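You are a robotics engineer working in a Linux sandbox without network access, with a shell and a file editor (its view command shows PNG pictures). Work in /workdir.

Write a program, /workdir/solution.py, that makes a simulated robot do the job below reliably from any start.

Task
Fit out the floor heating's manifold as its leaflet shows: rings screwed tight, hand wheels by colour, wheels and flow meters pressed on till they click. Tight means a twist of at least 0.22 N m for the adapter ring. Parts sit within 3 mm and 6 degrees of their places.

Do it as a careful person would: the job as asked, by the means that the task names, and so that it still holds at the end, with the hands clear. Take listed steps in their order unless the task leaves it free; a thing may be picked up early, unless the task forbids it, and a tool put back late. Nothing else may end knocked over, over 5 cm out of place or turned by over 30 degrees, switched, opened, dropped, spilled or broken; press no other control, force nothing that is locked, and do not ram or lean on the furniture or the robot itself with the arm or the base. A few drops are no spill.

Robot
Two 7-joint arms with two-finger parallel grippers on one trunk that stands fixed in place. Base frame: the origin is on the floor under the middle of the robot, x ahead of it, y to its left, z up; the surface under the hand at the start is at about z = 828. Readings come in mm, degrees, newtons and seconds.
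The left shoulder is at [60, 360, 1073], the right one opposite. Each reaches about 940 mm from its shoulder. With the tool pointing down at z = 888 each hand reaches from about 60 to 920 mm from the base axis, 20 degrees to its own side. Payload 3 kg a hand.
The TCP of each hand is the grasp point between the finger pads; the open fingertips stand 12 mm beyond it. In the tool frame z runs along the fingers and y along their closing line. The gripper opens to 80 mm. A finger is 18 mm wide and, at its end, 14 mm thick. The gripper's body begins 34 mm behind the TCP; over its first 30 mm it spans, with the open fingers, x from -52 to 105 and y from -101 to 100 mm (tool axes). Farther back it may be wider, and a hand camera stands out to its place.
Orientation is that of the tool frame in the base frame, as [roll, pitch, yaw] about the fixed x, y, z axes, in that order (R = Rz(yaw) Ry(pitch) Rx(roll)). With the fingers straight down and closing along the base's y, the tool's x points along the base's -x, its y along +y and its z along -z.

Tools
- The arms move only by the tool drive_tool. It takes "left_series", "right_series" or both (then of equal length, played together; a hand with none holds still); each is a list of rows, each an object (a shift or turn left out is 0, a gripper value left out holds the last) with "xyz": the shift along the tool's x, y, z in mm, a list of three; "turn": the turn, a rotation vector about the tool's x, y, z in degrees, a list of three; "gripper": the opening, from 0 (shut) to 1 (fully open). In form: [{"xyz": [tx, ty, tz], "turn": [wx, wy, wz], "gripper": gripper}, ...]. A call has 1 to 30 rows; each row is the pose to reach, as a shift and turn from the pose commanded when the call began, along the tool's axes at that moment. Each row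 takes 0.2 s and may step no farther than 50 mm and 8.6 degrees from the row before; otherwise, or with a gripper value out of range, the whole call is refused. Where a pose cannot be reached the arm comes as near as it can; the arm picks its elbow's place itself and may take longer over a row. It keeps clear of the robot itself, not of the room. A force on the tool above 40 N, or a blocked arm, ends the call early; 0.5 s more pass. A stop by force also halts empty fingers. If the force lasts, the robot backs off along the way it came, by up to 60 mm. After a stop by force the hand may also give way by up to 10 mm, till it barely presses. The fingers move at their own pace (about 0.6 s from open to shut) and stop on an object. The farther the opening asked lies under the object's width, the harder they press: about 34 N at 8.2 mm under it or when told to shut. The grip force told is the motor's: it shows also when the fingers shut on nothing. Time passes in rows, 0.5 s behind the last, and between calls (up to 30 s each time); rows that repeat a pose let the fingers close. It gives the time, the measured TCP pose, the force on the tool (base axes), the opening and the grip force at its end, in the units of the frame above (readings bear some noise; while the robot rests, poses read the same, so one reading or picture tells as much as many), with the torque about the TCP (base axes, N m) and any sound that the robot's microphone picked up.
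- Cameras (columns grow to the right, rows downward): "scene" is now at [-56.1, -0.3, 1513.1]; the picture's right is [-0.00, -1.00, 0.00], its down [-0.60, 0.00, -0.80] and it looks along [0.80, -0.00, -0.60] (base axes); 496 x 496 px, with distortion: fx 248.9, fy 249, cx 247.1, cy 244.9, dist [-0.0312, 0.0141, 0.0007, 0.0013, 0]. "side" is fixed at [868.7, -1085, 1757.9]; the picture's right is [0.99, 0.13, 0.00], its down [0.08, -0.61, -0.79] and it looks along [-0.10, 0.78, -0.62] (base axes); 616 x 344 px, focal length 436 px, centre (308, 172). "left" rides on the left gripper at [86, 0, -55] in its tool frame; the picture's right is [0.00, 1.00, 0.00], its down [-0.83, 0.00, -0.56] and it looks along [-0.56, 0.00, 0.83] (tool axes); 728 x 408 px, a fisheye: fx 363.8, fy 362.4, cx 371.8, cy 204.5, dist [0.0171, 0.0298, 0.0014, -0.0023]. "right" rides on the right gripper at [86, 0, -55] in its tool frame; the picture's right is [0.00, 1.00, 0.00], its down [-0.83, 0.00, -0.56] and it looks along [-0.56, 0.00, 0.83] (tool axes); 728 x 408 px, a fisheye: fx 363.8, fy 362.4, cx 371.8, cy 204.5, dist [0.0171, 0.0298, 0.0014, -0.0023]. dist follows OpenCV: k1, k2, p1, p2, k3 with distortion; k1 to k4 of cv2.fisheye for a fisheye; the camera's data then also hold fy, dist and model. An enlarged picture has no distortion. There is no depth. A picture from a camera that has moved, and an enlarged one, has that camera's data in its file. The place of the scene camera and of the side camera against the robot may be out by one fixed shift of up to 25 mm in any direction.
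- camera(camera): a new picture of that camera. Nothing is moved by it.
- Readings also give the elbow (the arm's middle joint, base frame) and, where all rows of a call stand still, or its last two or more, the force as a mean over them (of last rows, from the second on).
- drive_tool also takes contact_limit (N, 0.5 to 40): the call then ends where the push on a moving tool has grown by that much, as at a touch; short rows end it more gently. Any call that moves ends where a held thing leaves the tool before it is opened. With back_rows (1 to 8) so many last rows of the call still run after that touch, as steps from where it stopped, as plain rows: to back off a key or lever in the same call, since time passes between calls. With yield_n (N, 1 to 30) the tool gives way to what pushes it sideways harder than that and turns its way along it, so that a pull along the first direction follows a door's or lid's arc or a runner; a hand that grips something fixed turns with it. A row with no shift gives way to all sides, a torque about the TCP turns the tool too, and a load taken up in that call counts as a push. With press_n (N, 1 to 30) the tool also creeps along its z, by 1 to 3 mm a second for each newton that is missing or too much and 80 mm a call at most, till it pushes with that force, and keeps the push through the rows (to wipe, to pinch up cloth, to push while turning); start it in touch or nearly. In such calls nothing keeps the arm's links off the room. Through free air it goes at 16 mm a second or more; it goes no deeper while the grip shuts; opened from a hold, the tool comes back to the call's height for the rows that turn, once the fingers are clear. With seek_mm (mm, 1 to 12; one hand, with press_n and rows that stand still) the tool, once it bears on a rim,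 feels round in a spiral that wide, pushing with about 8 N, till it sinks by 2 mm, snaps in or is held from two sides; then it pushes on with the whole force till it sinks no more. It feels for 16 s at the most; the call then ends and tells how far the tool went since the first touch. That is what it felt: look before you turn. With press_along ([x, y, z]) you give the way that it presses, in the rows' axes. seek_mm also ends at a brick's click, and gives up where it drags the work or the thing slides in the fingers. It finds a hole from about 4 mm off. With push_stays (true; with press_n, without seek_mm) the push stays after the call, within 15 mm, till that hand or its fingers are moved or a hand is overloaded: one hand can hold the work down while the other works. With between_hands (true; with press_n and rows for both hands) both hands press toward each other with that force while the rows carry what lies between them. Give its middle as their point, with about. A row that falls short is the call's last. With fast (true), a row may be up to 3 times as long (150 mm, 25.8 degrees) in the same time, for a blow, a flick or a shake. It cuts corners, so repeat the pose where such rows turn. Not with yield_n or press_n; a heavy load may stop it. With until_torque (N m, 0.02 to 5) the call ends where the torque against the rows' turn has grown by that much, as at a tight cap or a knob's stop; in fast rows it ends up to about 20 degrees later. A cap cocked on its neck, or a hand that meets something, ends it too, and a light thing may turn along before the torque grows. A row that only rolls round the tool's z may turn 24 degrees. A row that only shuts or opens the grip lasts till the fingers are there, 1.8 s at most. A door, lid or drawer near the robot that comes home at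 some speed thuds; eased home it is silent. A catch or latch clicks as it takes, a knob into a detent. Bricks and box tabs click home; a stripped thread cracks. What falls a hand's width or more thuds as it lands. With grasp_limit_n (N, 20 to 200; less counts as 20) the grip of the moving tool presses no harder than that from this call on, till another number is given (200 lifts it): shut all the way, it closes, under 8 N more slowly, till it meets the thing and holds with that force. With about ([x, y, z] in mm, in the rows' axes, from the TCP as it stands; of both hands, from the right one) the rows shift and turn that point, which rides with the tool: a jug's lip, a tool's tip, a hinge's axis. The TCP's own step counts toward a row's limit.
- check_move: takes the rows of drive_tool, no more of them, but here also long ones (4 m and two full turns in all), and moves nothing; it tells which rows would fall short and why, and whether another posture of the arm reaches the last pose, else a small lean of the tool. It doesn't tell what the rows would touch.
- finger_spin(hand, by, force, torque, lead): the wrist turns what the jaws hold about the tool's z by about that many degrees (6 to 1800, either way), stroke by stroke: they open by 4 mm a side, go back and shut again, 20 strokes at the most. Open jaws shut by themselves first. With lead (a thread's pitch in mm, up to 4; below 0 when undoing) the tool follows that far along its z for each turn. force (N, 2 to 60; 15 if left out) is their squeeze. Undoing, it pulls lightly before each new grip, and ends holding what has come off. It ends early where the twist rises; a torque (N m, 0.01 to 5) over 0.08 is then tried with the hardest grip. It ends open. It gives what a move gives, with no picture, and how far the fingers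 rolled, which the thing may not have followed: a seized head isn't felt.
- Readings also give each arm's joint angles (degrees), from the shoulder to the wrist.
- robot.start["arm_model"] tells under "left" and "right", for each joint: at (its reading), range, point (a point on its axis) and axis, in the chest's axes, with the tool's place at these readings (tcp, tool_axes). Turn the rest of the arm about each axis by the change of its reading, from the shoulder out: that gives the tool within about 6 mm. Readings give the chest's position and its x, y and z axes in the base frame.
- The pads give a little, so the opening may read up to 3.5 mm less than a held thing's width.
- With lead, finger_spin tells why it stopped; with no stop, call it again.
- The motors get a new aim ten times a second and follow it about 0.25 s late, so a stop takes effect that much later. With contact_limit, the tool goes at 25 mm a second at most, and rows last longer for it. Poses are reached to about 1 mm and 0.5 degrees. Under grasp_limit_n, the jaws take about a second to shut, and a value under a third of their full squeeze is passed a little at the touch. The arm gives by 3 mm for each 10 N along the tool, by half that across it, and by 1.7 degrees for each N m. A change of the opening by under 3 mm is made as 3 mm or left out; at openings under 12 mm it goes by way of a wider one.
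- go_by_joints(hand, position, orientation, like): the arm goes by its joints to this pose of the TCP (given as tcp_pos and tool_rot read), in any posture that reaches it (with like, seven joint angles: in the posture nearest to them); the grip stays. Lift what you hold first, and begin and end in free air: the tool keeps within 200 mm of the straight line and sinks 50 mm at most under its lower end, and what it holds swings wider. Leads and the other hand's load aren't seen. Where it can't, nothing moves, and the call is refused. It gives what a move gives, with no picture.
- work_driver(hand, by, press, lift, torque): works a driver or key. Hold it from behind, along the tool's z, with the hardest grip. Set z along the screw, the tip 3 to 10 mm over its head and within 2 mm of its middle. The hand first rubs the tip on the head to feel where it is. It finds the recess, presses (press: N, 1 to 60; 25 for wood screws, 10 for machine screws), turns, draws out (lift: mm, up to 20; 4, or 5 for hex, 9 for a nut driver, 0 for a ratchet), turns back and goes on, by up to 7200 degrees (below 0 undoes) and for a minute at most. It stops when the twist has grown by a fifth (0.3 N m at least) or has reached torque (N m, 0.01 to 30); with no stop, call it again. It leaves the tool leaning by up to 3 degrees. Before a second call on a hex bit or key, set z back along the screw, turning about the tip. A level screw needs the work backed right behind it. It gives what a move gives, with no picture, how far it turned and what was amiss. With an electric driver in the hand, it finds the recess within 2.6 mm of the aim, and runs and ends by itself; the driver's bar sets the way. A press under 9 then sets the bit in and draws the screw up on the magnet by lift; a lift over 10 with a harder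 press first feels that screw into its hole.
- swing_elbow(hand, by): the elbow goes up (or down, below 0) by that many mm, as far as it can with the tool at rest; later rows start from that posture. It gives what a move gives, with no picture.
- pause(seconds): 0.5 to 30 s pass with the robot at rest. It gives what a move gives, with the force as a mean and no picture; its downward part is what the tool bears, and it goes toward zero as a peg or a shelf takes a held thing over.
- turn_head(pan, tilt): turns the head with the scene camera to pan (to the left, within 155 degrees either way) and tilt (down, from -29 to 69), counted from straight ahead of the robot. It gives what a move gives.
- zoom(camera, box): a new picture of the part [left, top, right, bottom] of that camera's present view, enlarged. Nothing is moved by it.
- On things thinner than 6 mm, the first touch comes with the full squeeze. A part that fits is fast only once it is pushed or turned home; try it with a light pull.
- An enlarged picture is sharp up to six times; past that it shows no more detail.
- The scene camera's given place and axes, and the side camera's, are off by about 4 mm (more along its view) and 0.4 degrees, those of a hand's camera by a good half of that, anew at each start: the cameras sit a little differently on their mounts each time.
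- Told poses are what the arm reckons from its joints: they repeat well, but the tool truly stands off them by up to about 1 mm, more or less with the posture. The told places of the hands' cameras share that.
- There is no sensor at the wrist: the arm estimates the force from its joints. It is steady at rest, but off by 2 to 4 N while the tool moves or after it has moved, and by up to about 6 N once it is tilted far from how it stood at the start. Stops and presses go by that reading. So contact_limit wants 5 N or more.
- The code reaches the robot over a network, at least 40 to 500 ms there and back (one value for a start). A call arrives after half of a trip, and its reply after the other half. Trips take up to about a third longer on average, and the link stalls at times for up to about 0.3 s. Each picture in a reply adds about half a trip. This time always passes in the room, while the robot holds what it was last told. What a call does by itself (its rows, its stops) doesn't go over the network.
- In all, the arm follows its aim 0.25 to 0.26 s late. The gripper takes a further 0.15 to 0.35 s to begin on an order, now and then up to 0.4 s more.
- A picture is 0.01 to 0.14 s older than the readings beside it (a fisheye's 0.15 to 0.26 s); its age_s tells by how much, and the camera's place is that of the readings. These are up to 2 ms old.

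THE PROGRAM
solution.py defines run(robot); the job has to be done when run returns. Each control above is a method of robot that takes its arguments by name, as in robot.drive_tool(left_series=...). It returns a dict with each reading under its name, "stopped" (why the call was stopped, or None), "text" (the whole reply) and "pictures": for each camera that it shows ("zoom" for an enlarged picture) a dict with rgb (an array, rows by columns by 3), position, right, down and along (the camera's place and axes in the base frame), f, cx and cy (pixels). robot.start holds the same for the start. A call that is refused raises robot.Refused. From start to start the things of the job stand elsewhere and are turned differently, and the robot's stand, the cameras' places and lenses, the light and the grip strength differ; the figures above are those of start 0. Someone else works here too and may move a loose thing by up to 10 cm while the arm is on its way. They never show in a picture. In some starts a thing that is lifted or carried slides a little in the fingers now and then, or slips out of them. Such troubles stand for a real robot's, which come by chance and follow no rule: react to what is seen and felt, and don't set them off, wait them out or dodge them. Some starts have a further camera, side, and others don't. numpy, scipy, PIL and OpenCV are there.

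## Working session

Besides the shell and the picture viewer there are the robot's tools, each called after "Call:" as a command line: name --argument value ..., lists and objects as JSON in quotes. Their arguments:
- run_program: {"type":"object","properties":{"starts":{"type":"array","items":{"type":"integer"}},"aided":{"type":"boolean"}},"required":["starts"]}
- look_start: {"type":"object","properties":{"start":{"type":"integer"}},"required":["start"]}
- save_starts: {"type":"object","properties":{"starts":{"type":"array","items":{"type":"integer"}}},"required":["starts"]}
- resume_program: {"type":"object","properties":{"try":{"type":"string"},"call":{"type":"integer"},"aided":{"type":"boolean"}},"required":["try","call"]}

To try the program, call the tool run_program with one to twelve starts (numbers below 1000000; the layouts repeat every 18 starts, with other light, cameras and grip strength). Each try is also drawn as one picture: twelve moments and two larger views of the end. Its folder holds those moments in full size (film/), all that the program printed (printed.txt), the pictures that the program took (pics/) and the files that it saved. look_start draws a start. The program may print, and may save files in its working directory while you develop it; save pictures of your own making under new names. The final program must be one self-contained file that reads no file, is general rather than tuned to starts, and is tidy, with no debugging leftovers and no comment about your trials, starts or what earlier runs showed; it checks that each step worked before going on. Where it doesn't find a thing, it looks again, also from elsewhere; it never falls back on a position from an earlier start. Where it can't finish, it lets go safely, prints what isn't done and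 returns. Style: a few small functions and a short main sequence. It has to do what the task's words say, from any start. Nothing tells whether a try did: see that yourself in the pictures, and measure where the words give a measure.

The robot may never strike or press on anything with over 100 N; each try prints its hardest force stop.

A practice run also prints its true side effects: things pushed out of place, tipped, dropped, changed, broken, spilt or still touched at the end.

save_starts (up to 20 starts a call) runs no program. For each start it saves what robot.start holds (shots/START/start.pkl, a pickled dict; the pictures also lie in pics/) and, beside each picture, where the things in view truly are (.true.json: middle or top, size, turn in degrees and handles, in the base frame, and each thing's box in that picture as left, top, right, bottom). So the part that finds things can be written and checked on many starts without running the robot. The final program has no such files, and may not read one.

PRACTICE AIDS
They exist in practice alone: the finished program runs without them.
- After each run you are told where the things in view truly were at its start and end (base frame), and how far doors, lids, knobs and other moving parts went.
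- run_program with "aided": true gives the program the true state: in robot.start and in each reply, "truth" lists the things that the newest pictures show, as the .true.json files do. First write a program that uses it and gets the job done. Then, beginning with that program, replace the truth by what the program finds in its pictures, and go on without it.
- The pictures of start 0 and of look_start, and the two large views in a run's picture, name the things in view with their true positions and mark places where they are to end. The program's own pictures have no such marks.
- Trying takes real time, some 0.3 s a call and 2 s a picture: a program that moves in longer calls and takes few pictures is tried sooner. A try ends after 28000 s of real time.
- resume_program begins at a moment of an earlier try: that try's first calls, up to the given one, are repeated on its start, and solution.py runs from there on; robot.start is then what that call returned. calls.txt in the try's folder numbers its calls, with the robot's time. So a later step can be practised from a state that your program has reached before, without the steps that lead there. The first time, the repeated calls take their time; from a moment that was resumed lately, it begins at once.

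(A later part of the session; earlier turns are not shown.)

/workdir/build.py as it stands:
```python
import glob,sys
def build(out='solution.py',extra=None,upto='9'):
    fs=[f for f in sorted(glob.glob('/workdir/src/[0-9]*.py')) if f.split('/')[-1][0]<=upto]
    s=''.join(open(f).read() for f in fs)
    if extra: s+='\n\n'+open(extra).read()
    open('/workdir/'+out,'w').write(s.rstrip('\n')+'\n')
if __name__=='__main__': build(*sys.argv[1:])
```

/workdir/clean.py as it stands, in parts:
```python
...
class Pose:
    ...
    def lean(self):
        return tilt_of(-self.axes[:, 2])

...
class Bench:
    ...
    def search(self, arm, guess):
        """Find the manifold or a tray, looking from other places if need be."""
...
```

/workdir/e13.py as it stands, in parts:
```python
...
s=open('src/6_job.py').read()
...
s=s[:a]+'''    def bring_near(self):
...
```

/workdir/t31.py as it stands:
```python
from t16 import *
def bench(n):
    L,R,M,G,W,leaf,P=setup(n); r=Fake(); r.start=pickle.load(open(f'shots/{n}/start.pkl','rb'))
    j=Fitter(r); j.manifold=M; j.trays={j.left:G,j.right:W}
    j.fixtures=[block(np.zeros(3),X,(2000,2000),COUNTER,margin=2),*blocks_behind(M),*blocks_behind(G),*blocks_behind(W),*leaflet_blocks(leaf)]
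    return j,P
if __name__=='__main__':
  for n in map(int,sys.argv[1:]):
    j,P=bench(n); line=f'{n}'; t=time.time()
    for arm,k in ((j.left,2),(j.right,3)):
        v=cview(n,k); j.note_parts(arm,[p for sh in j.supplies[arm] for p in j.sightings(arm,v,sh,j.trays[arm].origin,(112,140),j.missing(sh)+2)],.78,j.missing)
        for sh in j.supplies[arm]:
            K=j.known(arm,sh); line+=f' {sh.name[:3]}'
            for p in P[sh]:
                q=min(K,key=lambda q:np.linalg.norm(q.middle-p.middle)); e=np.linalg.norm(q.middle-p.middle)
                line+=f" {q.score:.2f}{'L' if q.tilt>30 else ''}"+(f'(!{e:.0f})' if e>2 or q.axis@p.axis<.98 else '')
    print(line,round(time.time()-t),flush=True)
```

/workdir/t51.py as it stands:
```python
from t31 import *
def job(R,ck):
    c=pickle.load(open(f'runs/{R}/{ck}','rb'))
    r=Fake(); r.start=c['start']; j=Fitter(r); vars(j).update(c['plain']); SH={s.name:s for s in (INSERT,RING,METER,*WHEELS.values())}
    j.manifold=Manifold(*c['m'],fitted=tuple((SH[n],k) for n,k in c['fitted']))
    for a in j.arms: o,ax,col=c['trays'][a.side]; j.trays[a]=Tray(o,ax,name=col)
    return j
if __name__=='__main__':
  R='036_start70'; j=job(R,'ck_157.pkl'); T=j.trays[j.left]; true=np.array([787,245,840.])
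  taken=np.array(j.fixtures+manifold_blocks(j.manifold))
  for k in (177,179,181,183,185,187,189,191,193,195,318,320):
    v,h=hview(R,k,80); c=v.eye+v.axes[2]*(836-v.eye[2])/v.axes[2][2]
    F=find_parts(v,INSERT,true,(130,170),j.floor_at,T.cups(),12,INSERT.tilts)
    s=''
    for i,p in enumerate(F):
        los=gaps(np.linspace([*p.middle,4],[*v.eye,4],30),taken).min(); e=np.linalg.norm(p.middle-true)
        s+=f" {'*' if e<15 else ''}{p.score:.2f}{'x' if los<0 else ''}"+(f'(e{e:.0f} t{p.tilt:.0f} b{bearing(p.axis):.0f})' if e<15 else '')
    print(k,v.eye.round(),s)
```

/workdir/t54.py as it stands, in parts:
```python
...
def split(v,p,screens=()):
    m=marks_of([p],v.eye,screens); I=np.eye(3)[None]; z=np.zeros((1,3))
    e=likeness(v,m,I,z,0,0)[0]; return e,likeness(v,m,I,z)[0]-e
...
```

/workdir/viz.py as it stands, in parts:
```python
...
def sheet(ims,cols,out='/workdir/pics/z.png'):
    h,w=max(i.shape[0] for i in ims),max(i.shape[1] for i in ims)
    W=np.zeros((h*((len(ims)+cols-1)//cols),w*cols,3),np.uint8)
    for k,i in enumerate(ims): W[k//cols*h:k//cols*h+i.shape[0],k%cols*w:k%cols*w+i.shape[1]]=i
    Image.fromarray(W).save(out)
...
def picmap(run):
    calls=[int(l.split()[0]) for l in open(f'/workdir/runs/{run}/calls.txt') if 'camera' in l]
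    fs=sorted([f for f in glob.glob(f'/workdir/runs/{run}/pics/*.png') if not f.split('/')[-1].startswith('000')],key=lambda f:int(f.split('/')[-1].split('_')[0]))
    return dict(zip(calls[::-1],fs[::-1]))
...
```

```bash
cd /workdir && ls runs/050_start307/pics | awk -F_ '$1>=815 && $1<=865' | grep png; cat mont.py; tail -30 runs/050_start307/printed.txt; ls runs/050_start307 | head -50
```

```text
816_right.png
818_right.png
829_right.png
838_right.png
840_right.png
842_right.png
844_right.png
847_right.png
856_right.png
865_right.png
import sys,glob
from PIL import Image, ImageDraw
def mont(fs,out,cols=3,w=500):
    ims=[Image.open(f).convert('RGB') for f in fs]
    ims=[im.resize((w,int(im.height*w/im.width)),Image.LANCZOS) for im in ims]
    rows=[ims[i:i+cols] for i in range(0,len(ims),cols)]
    W=Image.new('RGB',(cols*w,sum(max(i.height for i in r) for r in rows)));y=0;k=0
    for r in rows:
        for j,im in enumerate(r):
            ImageDraw.Draw(im).text((3,3),fs[k].split('/')[-1][:-4],fill=(255,255,0));k+=1
            W.paste(im,(j*w,y))
        y+=max(i.height for i in r)
    W.save(out)
if __name__=='__main__':
    mont(sys.argv[3:],'pics/z.png',int(sys.argv[1]),int(sys.argv[2]))
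TROUBLE 130 set_jaws the valve insert has slipped out of the fingers
Mishap: the valve insert has slipped out of the fingers.
TROUBLE 596 set_jaws the blue hand wheel has slipped out of the fingers
Mishap: the blue hand wheel has slipped out of the fingers.
TROUBLE 635 press_home the blue hand wheel does not click
Mishap: the blue hand wheel does not click.
TROUBLE 659 press_home the blue hand wheel does not click
Mishap: the blue hand wheel does not click.
TROUBLE 856 pick something is in the way of the right fingers
Mishap: something is in the way of the right fingers.
TROUBLE 941 draw_manifold the left hand finds no room to draw the manifold near
Mishap: the left hand finds no room to draw the manifold near.
TROUBLE 965 draw_manifold the left hand finds no room to draw the manifold near
Mishap: the left hand finds no room to draw the manifold near.
TROUBLE 989 draw_manifold the left hand finds no room to draw the manifold near
Mishap: the left hand finds no room to draw the manifold near.
TROUBLE 1013 draw_manifold the left hand finds no room to draw the manifold near
Mishap: the left hand finds no room to draw the manifold near.
TROUBLE 1037 draw_manifold the left hand finds no room to draw the manifold near
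Mishap: the left hand finds no room to draw the manifold near.
TROUBLE 1061 draw_manifold the left hand finds no room to draw the manifold near
Mishap: the left hand finds no room to draw the manifold near.
TROUBLE 1085 draw_manifold the left hand finds no room to draw the manifold near
Mishap: the left hand finds no room to draw the manifold near.
TROUBLE 1109 draw_manifold the left hand finds no room to draw the manifold near
Mishap: the left hand finds no room to draw the manifold near.
TROUBLE 1133 draw_manifold the left hand finds no room to draw the manifold near
Mishap: the left hand finds no room to draw the manifold near.
GAVE UP 22 the left hand finds no room to draw the manifold near
real 4516 cpu 143 sim 1778.7
calls.txt
ck_115.pkl
ck_185.pkl
ck_214.pkl
ck_241.pkl
ck_271.pkl
ck_28.pkl
ck_299.pkl
ck_341.pkl
ck_380.pkl
ck_422.pkl
ck_465.pkl
ck_500.pkl
ck_540.pkl
ck_56.pkl
ck_578.pkl
ck_703.pkl
ck_747.pkl
ck_816.pkl
ck_85.pkl
ck_917.pkl
film
film.png
log.txt
pics
printed.txt
solution.py
```

```bash
cd /workdir && python3 mont.py 2 728 runs/050_start307/pics/{816,818,829,838,840,842}_right.png
```

```text
(no output)
```

View /workdir/pics/z.png

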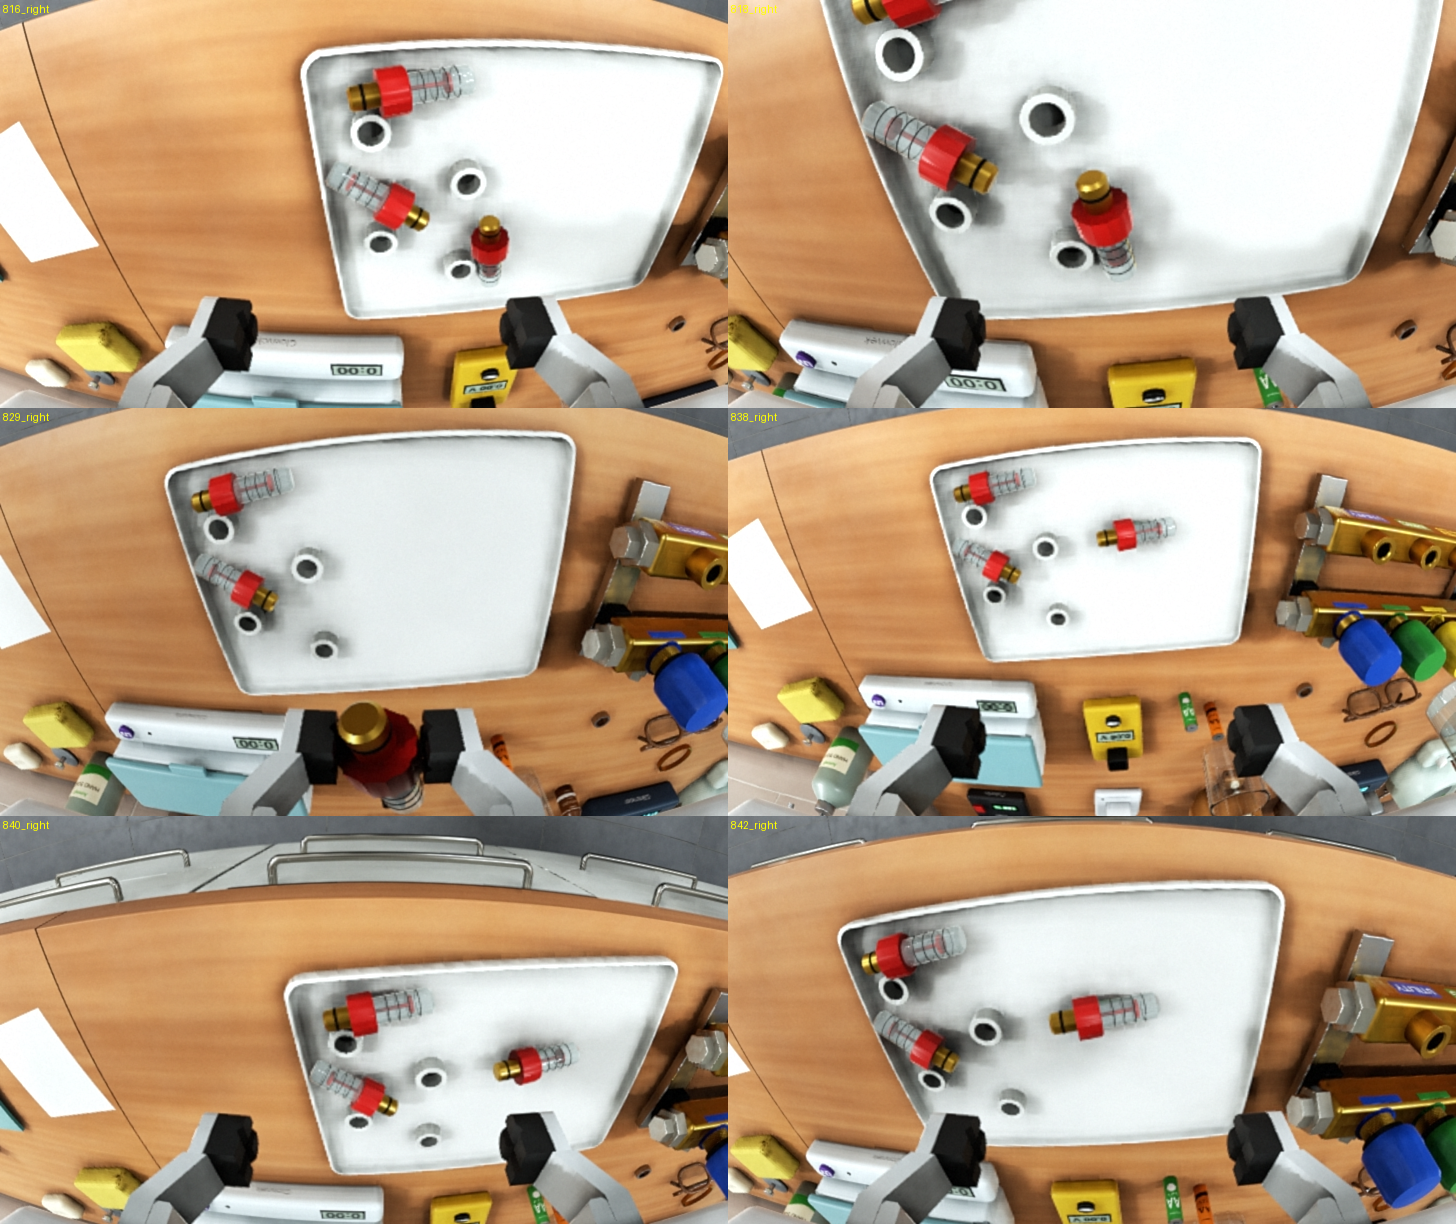

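```bash
cd /workdir && grep -n "camera" runs/050_start307/calls.txt | awk '$0 ~ /right/' | sed -n '1,200p' | awk -F: '{print $2 $3}' | cut -c1-60 | awk '$1+0>=800 && $1+0<=870'; ls runs/050_start307/pics | grep png | awk -F_ '$1>=865 && $1<=960' | tr '\n' ' '; sed -n 815,818p runs/050_start307/calls.txt | cut -c1-200
```

```text
865_right.png 879_right.png 881_right.png 883_right.png 885_right.png 887_right.png 898_right.png 906_right.png 908_right.png 910_right.png 912_right.png 915_right.png 923_right.png 925_right.png 927_right.png 938_right.png 946_right.png 948_right.png 951_right.png 815 1305.9 s drive_tool
816 1306.0 s camera
817 1309.8 s drive_tool
818 1310.0 s camera
```

```bash
cd /workdir && python3 mont.py 2 728 runs/050_start307/pics/{881,885,887,898,906,910}_right.png
```

```text
(no output)
```

View /workdir/pics/z.png

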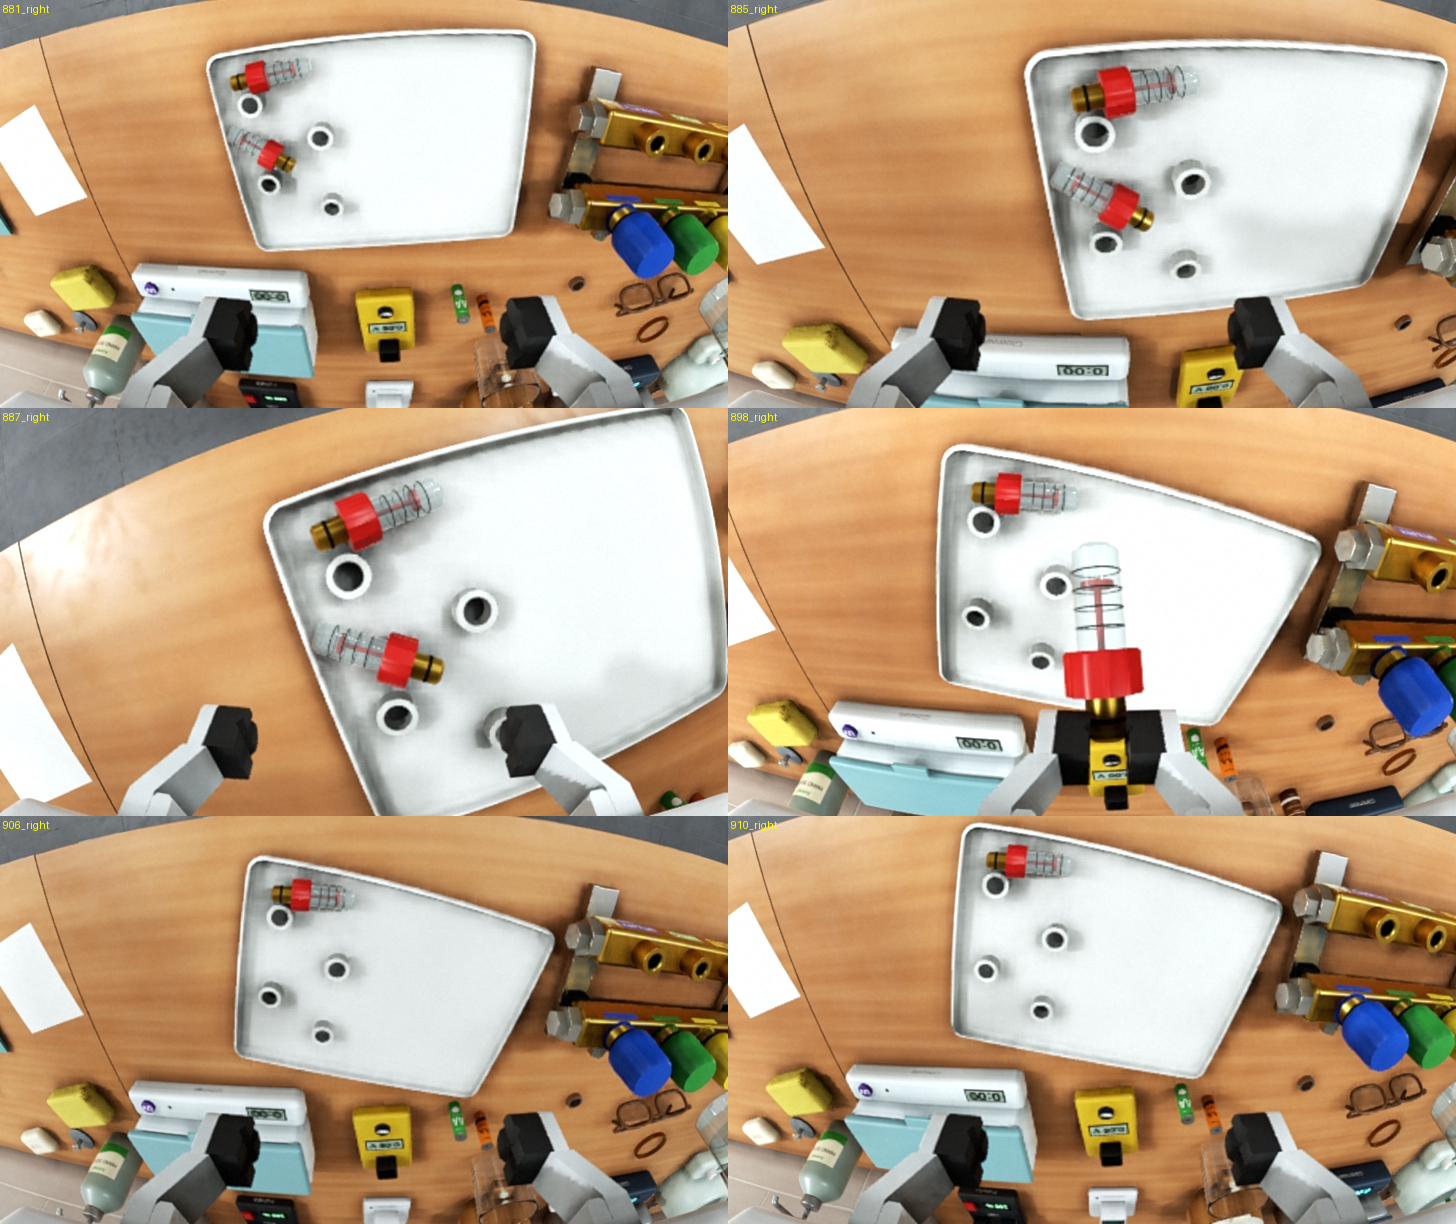

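```bash
cd /workdir && cat t71.py; cat > t88.py <<'E'
import glob,re
rows=[]
for d in sorted(glob.glob('runs/0[345]*_start*')):
    try: L=open(d+'/log.txt').read().split('\n')
    except: continue
    for i,l in enumerate(L):
        m=re.search(r' pick (\w+) <opt ([\d.]+) at \[(.*?)\] h(-?\d+) lean(\d+) span(\d+)\+(\d+)',l)
        if not m: continue
        w=None;lay=False;s=None;miss=None;thud=False
        for k in L[i+1:i+12]:
            if ' pick ' in k or 'put_in' in k or ' fit ' in k or 'survey' in k: break
            mm=re.search(r'set_jaws 0 w([\d.]+)',k)
            if mm and w is None: w=float(mm.group(1))
            if 'lay_down' in k: lay=True
            mm=re.search(r'see/held.* s(-?[\d.]+)',k)
            if mm: s=float(mm.group(1))
            mm=re.search(r'feel_to (\w+) miss \[(.*?)\]',k)
            if mm and lay: miss=float(mm.group(2).split()[2])
            thud|='thud' in k
        if lay: rows.append((int(m.group(6)),w,s,miss,thud,d[5:],l[:11],m.group(5),m.group(3).split()[2]))
print(len(rows))
import collections
for r in sorted(rows,key=lambda r:(r[0],r[1] or 0)):
    if r[1] is not None and (r[0]-r[1]>5 or r[4] or (r[3] or 0)>6 or (r[2] or 0)<0.25): print(r)
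print(collections.Counter(r[0]//10*10 for r in rows))
E
python3 t88.py
```

```text
from t51 import *
import S as M, re, collections
new=M.catches
def old(option, blocks):
    if not option.held: return False
    swept = grid((-9, 9, 5), (option.span / 2 + 1.2, option.opening / 2, 4), (7, 12, 2), (0, 0, 1))
    swept = np.vstack([swept, swept * [1, -1, 1, 1]])
    return gaps(carried(swept, option.pose), blocks).min() < -0.3
def cks(R): return sorted((os.path.basename(p) for p in glob.glob(f'runs/{R}/ck_*.pkl')),key=lambda p:int(re.findall(r'\d+',p)[-1]))
import os
def plan(j,arm,part,station,f):
    M.catches=f; j.loose[arm]=[part]
    grasp=cheapest(arm,j.grasps_for(arm,[part],station),j.blocks())
    limit=grasp.cost-10 if grasp else TOO_DEAR
    h=limit>0 and part.tilt>30 and cheapest(arm,pinches(part),j.blocks(),limit)
    o=h or grasp
    if not o: return None
    T=j.trays[arm]; a=(bearing(o.pose.axes[:,1])-bearing(T.axes[:,0]))%90; a=min(a,90-a)
    return dict(kind='pinch' if h else 'grasp',cost=round(o.cost,1),caught=bool(new(o,j.blocks())),angle=round(a),z=round(o.pose.origin[2],1),span=o.span,lean=round(o.pose.lean),pose=o.pose)
def show(d): return d and {k:v for k,v in d.items() if k!='pose'}
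if __name__=='__main__':
  if sys.argv[1]=='one':
    R='040_start105'; j=job(R,cks(R)[-2]); arm=j.right
    j.trays[arm]=Tray(np.array([707.8,-402.5,828]),turn(UP,5.5),name='white tray')
    v=View(load(picmap('045_start213')[724]))
    p=likeliest(j.sightings(arm,v,METER,np.array([635,-495,843.]),(30,30),2,j.PROPPED)); print(p.foot,p.tilt,bearing(p.axis),p.score)
    for f in (old,new): print(show(plan(j,arm,p,3,f)))
  else:
    g=np.random.default_rng(int(sys.argv[1])); runs=sorted(os.path.basename(d) for d in glob.glob('runs/044_*'))
    st=collections.Counter()
    for n in range(int(sys.argv[2])):
        R=g.choice(runs); shape,tilt=[(METER,97.4),(METER,97.4),(INSERT,78.7),(METER,0),(INSERT,0),(RING,0),(WHEELS['red'],0)][g.integers(7)]
        j=job(R,cks(R)[{METER:17,INSERT:1,RING:5}.get(shape,13)]); arm=j.keeper(shape); T=j.trays[arm]
        B=np.array(tray_blocks(T)[1:])
        while True:
            ax=turn(UP,g.uniform(0,360))@turn(Y,tilt)@UP; pt=T.place(g.uniform(-95,95),g.uniform(-126,126),4)
            p=Part(shape,pt-shape.height/2*ax*FLAT+shape.sag(tilt)*UP,ax); d=gaps(part_balls(p,30),B).min()
            if -1<d<3: break
        k=0 if shape not in (METER,) else g.integers(4)
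        a,b=plan(j,arm,p,k,old),plan(j,arm,p,k,new)
        same=(a is None and b is None) or (a and b and np.allclose(a['pose'].place(9,9,9),b['pose'].place(9,9,9)) and a['cost']==b['cost'])
        st[shape.name[:8],tilt,'same' if same else 'diff']+=1
        if not same or not a or a['caught']: print(R[4:],shape.name[:8],tilt,'\n   old',show(a),'\n   new',show(b),flush=True)
    print(st)
176
(19, 15.1, None, None, False, '050_start309', '[ 208  342]', '14', '854.3')
(23, 11.6, 0.04, 0.9, False, '040_start99', '[ 748 1289]', '0', '849.9')
(23, 11.8, -0.01, 1.2, False, '041_start144009', '[ 738 1208]', '0', '849.9')
(23, 14.8, 0.38, 2.7, False, '050_start303', '[ 125  197]', '50', '857.1')
(23, 22.3, None, None, True, '042_start109', '[ 133  191]', '25', '846.2')
(24, 22.2, 0.23, 2.6, False, '044_start204', '[ 128  213]', '0', '849.1')
(24, 22.8, 0.18, 2.1, False, '050_start305', '[ 124  196]', '0', '845.8')
(25, 14.8, 0.06, 2.9, False, '041_start72008', '[ 765 1222]', '0', '846.4')
(27, 11.7, 0.09, 3.8, False, '050_start303', '[ 865 1527]', '50', '855.')
(27, 11.8, 0.07, 0.9, False, '041_start18007', '[ 676 1024]', '50', '855.')
(27, 11.8, 0.04, 1.4, False, '044_start205', '[ 687 1117]', '50', '855.')
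(27, 14.7, None, None, True, '042_start119', '[ 155  221]', '25', '849.4')
(27, 14.7, 0.07, 2.3, False, '042_start119', '[ 169  242]', '25', '849.4')
(27, 15.1, 0.04, 5.9, False, '040_start105', '[ 755 1210]', '50', '851.4')
(27, 24.8, 0.13, 0.6, False, '040_start105', '[ 822 1325]', '25', '855.1')
(27, 25.9, 0.09, 4.5, False, '041_start162004', '[ 703 1054]', '0', '847.5')
(27, 26.4, 0.14, 4.0, False, '037_start76', '[ 725 1214]', '0', '847.5')
(28, 22.5, 0.22, 2.1, False, '049_start231', '[ 229  417]', '0', '841.9')
(35, 22.1, 0.2, 4.8, False, '040_start105', '[ 152  223]', '25', '852.7')
(35, 35.4, None, None, False, '042_start120', '[ 586 1020]', '51', '848.')
(38, 37.3, None, None, False, '042_start120', '[ 542  952]', '0', '850.9')
(41, 39.7, None, None, True, '042_start120', '[ 182  277]', '25', '846.2')
(42, 41.4, 0.35, 14.9, False, '050_start304', '[ 682 1278]', '25', '856.5')
(43, 42.2, 0.23, 8.7, False, '042_start115', '[1011 1739]', '0', '860.3')
(43, 43.0, 0.16, -0.2, False, '050_start305', '[ 629 1128]', '28', '856.4')
(44, 38.1, 0.2, 5.4, False, '042_start120', '[1142 2068]', '0', '865.1')
(47, 30.3, 0.05, 1.6, False, '038_start21', '[1040 1802]', '14', '856.3')
(51, 31.6, 0.05, 0.2, False, '042_start109', '[ 845 1456]', '28', '860.3')
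(53, 55.4, 0.15, 0.9, False, '050_start303', '[ 659 1183]', '14', '863.1')
(54, 30.6, -0.01, 6.2, False, '050_start309', '[ 668 1159]', '0', '857.6')
(55, 43.7, 0.04, 20.5, False, '050_start303', '[ 603 1048]', '0', '865.1')
(56, 40.5, 0.04, None, False, '042_start112', '[ 905 1733]', '14', '869.2')
(56, 42.4, -0.02, 9.5, False, '050_start301', '[ 585  962]', '14', '861.9')
(56, 45.1, 0.08, -0.2, False, '050_start308', '[ 644 1161]', '0', '861.3')
(56, 55.1, 0.08, 9.0, False, '042_start116', '[ 862 1518]', '25', '856.5')
(64, 23.1, 0.05, 1.0, False, '039_start95', '[ 708 1139]', '25', '852.5')
(64, 24.3, 0.03, 5.9, False, '039_start91', '[ 690 1112]', '25', '851.3')
(64, 29.8, -0.0, 18.7, True, '050_start307', '[ 822 1316]', '25', '855.')
(64, 30.7, 0.16, 13.4, False, '044_start203', '[ 715 1257]', '25', '851.3')
(64, 61.8, None, None, True, '038_start21', '[1539 2584]', '0', '847.5')
(64, 62.0, None, None, False, '038_start18', '[1853 3390]', '0', '846.3')
(64, 62.6, None, None, True, '038_start18', '[1937 3530]', '25', '850.1')
Counter({20: 70, 60: 57, 40: 22, 30: 11, 50: 10, 10: 6})
```

```bash
cd /workdir && for x in "039_start95 708" "039_start91 690" "044_start203 715"; do set -- $x; echo == $1; grep -n "" runs/$1/log.txt | awk -v n=$2 '{s=$0; sub(/^[0-9]+:\[ */,"",s); k=s+0; if (k>=n-1 && k<=n+32) print}' | cut -d: -f2- | grep -v "see/pick\|sightings" | cut -c1-170 | head -14; done
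```

```text
== 039_start95
[ 708 1139]   survey flo[ 594. -284.]t97:1.47
[ 708 1139]   pick right <opt 6.2 at [ 578.3 -310.3  852.5] h-32 lean25 span64+14>
[ 714 1150]     feel_to False miss [-0.  -0.4 -0.5] F[0.7 2.2 3. ]
[ 718 1155]     set_jaws 0 w23.1 F[-0.5 -0.3  7.8]
[ 719 1156]   lay_down right right
[ 721 1159]     see/held d[0.4 0.  0.6] foot[0.6 0.  0.7] turn 0.1 s0.05
[ 721 1159]     choose lay the flow meter down <opt 3.9 at [ 619.5 -184.3  854.2] h7 lean6 span64+10>
[ 724 1167]     feel_to False miss [0.1 0.1 1. ] F[-2.2  0.3  5. ]
[ 726 1170]     set_jaws 78 w78.5 F[-0.8  0.9  2.1]
[ 731 1176]   survey flo[ 622. -175.]t97:1.38
[ 731 1176]   pick right <opt 11.0 at [ 653.5 -175.4  849.9] h-0 lean46 span24+16>
[ 737 1185]     feel_to False miss [-0.6 -0.6 -0.3] F[-0.6 -0.1  0. ]
== 039_start91
[ 690 1112]   survey flo[ 636. -408.]t97:1.26 flo[ 711. -366.]t97:1.36
[ 690 1112]   pick right <opt 5.1 at [ 700.4 -394.5  851.3] h-14 lean25 span64+14>
[ 695 1123]     feel_to False miss [-0.6  0.   0.4] F[-0.5  0.1 -1.3]
[ 699 1128]     set_jaws 0 w24.3 F[ 2.4 -0.2  4. ]
[ 700 1130]   lay_down right right
[ 702 1132]     see/held d[-0.  -0.   0.3] foot[-0.1 -0.   0.4] turn -0.1 s0.03
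[ 702 1132]     choose lay the flow meter down <opt 3.9 at [ 647.2 -238.5  852.3] h22 lean6 span64+10>
[ 705 1141]     feel_to True miss [0.  0.7 5.9] F[ 2.6 -0.3  0.5]
[ 707 1143]     set_jaws 78 w77.9 F[ 1.  -0.9  1.4]
[ 714 1152]   survey flo[ 619. -389.]t97:1.35 flo[ 653. -233.]t97:1.33
[ 714 1152]   pick right <opt 9.4 at [ 629.  -252.5  849.9] h-141 lean46 span24+16>
[ 721 1166]     feel_to False miss [ 0.2 -0.1 -0.5] F[ 1.6 -0.6  0.4]
== 044_start203
[ 715 1257]   survey flo[ 593. -285.]t97:1.35
[ 715 1257]   pick right <opt 5.9 at [ 579.9 -312.1  851.3] h-32 lean25 span64+14>
[ 721 1270]     feel_to False miss [ 0.  -0.2  0.7] F[-2.4 -0.5  5.3]
[ 725 1276]     set_jaws 0 w30.7 F[0.2 0.8 8. ]
[ 726 1277]   lay_down right right
[ 728 1280]     see/held d[-0.5  0.  -0.2] foot[-0.4  0.  -0.2] turn 0.0 s0.16
[ 731 1289]     feel_to True miss [ 0.2 -0.1 13.4] F[-1.9 -0.9  0.7]
[ 733 1292]     set_jaws 78 w78.1 F[-1.8  0.1  1.8]
[ 738 1298]   survey flo[ 631. -160.]t97:1.26
[ 738 1298]   pick right <opt 7.0 at [ 658.7 -198.3  850.1] h-54 lean52 span16+16>
[ 744 1311]     feel_to False miss [0.6 0.2 0.5] F[-1.1 -2.8  5.6]
```

```bash
cd /workdir && cat t51.py | head -40; cat viz.py | head -60; cat ed.py
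```

```text
from t31 import *
def job(R,ck):
    c=pickle.load(open(f'runs/{R}/{ck}','rb'))
    r=Fake(); r.start=c['start']; j=Fitter(r); vars(j).update(c['plain']); SH={s.name:s for s in (INSERT,RING,METER,*WHEELS.values())}
    j.manifold=Manifold(*c['m'],fitted=tuple((SH[n],k) for n,k in c['fitted']))
    for a in j.arms: o,ax,col=c['trays'][a.side]; j.trays[a]=Tray(o,ax,name=col)
    return j
if __name__=='__main__':
  R='036_start70'; j=job(R,'ck_157.pkl'); T=j.trays[j.left]; true=np.array([787,245,840.])
  taken=np.array(j.fixtures+manifold_blocks(j.manifold))
  for k in (177,179,181,183,185,187,189,191,193,195,318,320):
    v,h=hview(R,k,80); c=v.eye+v.axes[2]*(836-v.eye[2])/v.axes[2][2]
    F=find_parts(v,INSERT,true,(130,170),j.floor_at,T.cups(),12,INSERT.tilts)
    s=''
    for i,p in enumerate(F):
        los=gaps(np.linspace([*p.middle,4],[*v.eye,4],30),taken).min(); e=np.linalg.norm(p.middle-true)
        s+=f" {'*' if e<15 else ''}{p.score:.2f}{'x' if los<0 else ''}"+(f'(e{e:.0f} t{p.tilt:.0f} b{bearing(p.axis):.0f})' if e<15 else '')
    print(k,v.eye.round(),s)
import build; build.build('S.py')
from S import *
from dev import load
import S as _S
class View(_S.View):
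    def __init__(s,p,fix=np.zeros(3)): super().__init__(p); s.mount(fix)
    def mount(s,fix):
        fix=np.r_[fix,0,0,0]; axes=np.array([s.picture[k] for k in ('right','down','along')],float)
        s.eye=np.asarray(s.picture['position'],float)+fix[:3]@axes; s.axes=rotation(fix[3:6])@axes
from sel import pics
import json,time
from PIL import Image
def truth(n): return json.load(open(f'/workdir/data/{n}/truth.json'))
def overlay(view,things,centre=None,half=60,size=300,gain=True,txt=''):
    im=view.rgb.copy()
    if centre is None: u0,v0,k=0,0,size/728; W,H=size,int(408*k)
    else:
        u,v=view.pixels(np.array(centre,float)); r=half*view.picture['f']/np.linalg.norm(centre-view.eye); k=size/(2*r); u0,v0=u-r,v-r; W=H=size
    im=cv2.warpAffine(im,np.array([[k,0,-k*u0],[0,k,-k*v0]]),(W,H),flags=cv2.INTER_CUBIC)
    im=(np.clip(im,0,1)**(.7 if gain else 1)*255).astype(np.uint8)
    for t in things:
        P=outline(t,view.eye)[:,:3] if isinstance(t,Part) else t
        for a,b in (view.pixels(P)-[u0,v0])*k:
            if 0<=a<W and 0<=b<H: cv2.circle(im,(int(a*16),int(b*16)),12,(0,255,255),-1,cv2.LINE_AA,4)
    for i,l in enumerate(txt.split('\n')): cv2.putText(im,l,(3,12+12*i),0,.4,(255,255,0))
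    return im
def sheet(ims,cols,out='/workdir/pics/z.png'):
    h,w=max(i.shape[0] for i in ims),max(i.shape[1] for i in ims)
    W=np.zeros((h*((len(ims)+cols-1)//cols),w*cols,3),np.uint8)
    for k,i in enumerate(ims): W[k//cols*h:k//cols*h+i.shape[0],k%cols*w:k%cols*w+i.shape[1]]=i
    Image.fromarray(W).save(out)
np.set_printoptions(precision=2,suppress=True,linewidth=170)
import pickle
FIX=pickle.load(open('/workdir/fix.pkl','rb'))
def cview(n,k):
    f=pics(n)[k]; return View(load(f),FIX[n,'L' if 'left' in f else 'R'][:6])
import glob
def picmap(run):
    calls=[int(l.split()[0]) for l in open(f'/workdir/runs/{run}/calls.txt') if 'camera' in l]
    fs=sorted([f for f in glob.glob(f'/workdir/runs/{run}/pics/*.png') if not f.split('/')[-1].startswith('000')],key=lambda f:int(f.split('/')[-1].split('_')[0]))
    return dict(zip(calls[::-1],fs[::-1]))
def crops(run,calls,box=(250,130,500,330),cols=4,w=400,gamma=1):
    m=picmap(run); ims=[]
    for c in calls:
        im=Image.open(m[c]).convert('RGB').crop(box); im=np.array(im.resize((w,int(w*im.height/im.width)),Image.BICUBIC))
        im=((im/255)**gamma*255).astype(np.uint8)
        cv2.putText(im,str(c),(3,14),0,.5,(255,255,0)); ims.append(im)
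    sheet(ims,cols)
def ckfix(run):
    f=sorted(glob.glob(f'/workdir/runs/{run}/ck_*.pkl'))[0]; return pickle.load(open(f,'rb'))
def rview(run,call,_c={}):
    if run not in _c: _c[run]=(picmap(run),ckfix(run))
    m,c=_c[run]; f=m[call]; return View(load(f),c['fix']['left' if 'left' in f else 'right'])
def hand_of(view):
    p=view.picture; cam=np.array([p['right'],p['down'],p['along']],float).T
    mount=np.array([[0,1,0],[-0.829,0,-0.559],[-0.559,0,0.829]]).T
    ax=Rotation.from_matrix(cam@mount.T).as_matrix(); return Pose(np.array(p['position'])-ax@[86,0,-55],ax)
def hview(run,call,width):
    v=rview(run,call); h=hand_of(v)
    for sign,o in itertools.product((-1,1),(PAD,FINGER)):
def sub(p,*pairs):
    p='/workdir/'+p; s=open(p).read()
    for a,b in pairs:
        assert s.count(a)==1,(p,s.count(a),a)
        s=s.replace(a,b)
    open(p,'w').write(s)
def between(p,a,b,new):
    p='/workdir/'+p; s=open(p).read(); i=s.index(a); j=s.index(b,i) if b else len(s)
    open(p,'w').write(s[:i]+new+s[j:])
```

```bash
cd /workdir && cat > t89.py <<'E'
from t71 import *
ims=[]
for R,cs in (('039_start91',(690,702)),('039_start95',(708,721)),('044_start203',(715,728))):
    m=picmap(R); ks=sorted(m)
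    a=max(k for k in ks if k<=cs[0]); b=min(k for k in ks if k>a); c=min(k for k in ks if k>b)
    for k in (a,b,c):
        im=np.array(Image.open(m[k]).convert('RGB').resize((520,291),Image.LANCZOS)); cv2.putText(im,f'{R} {k}',(3,14),0,.5,(255,255,0)); ims.append(im)
sheet(ims,3)
E
python3 t89.py
```

```text
(no output)
```

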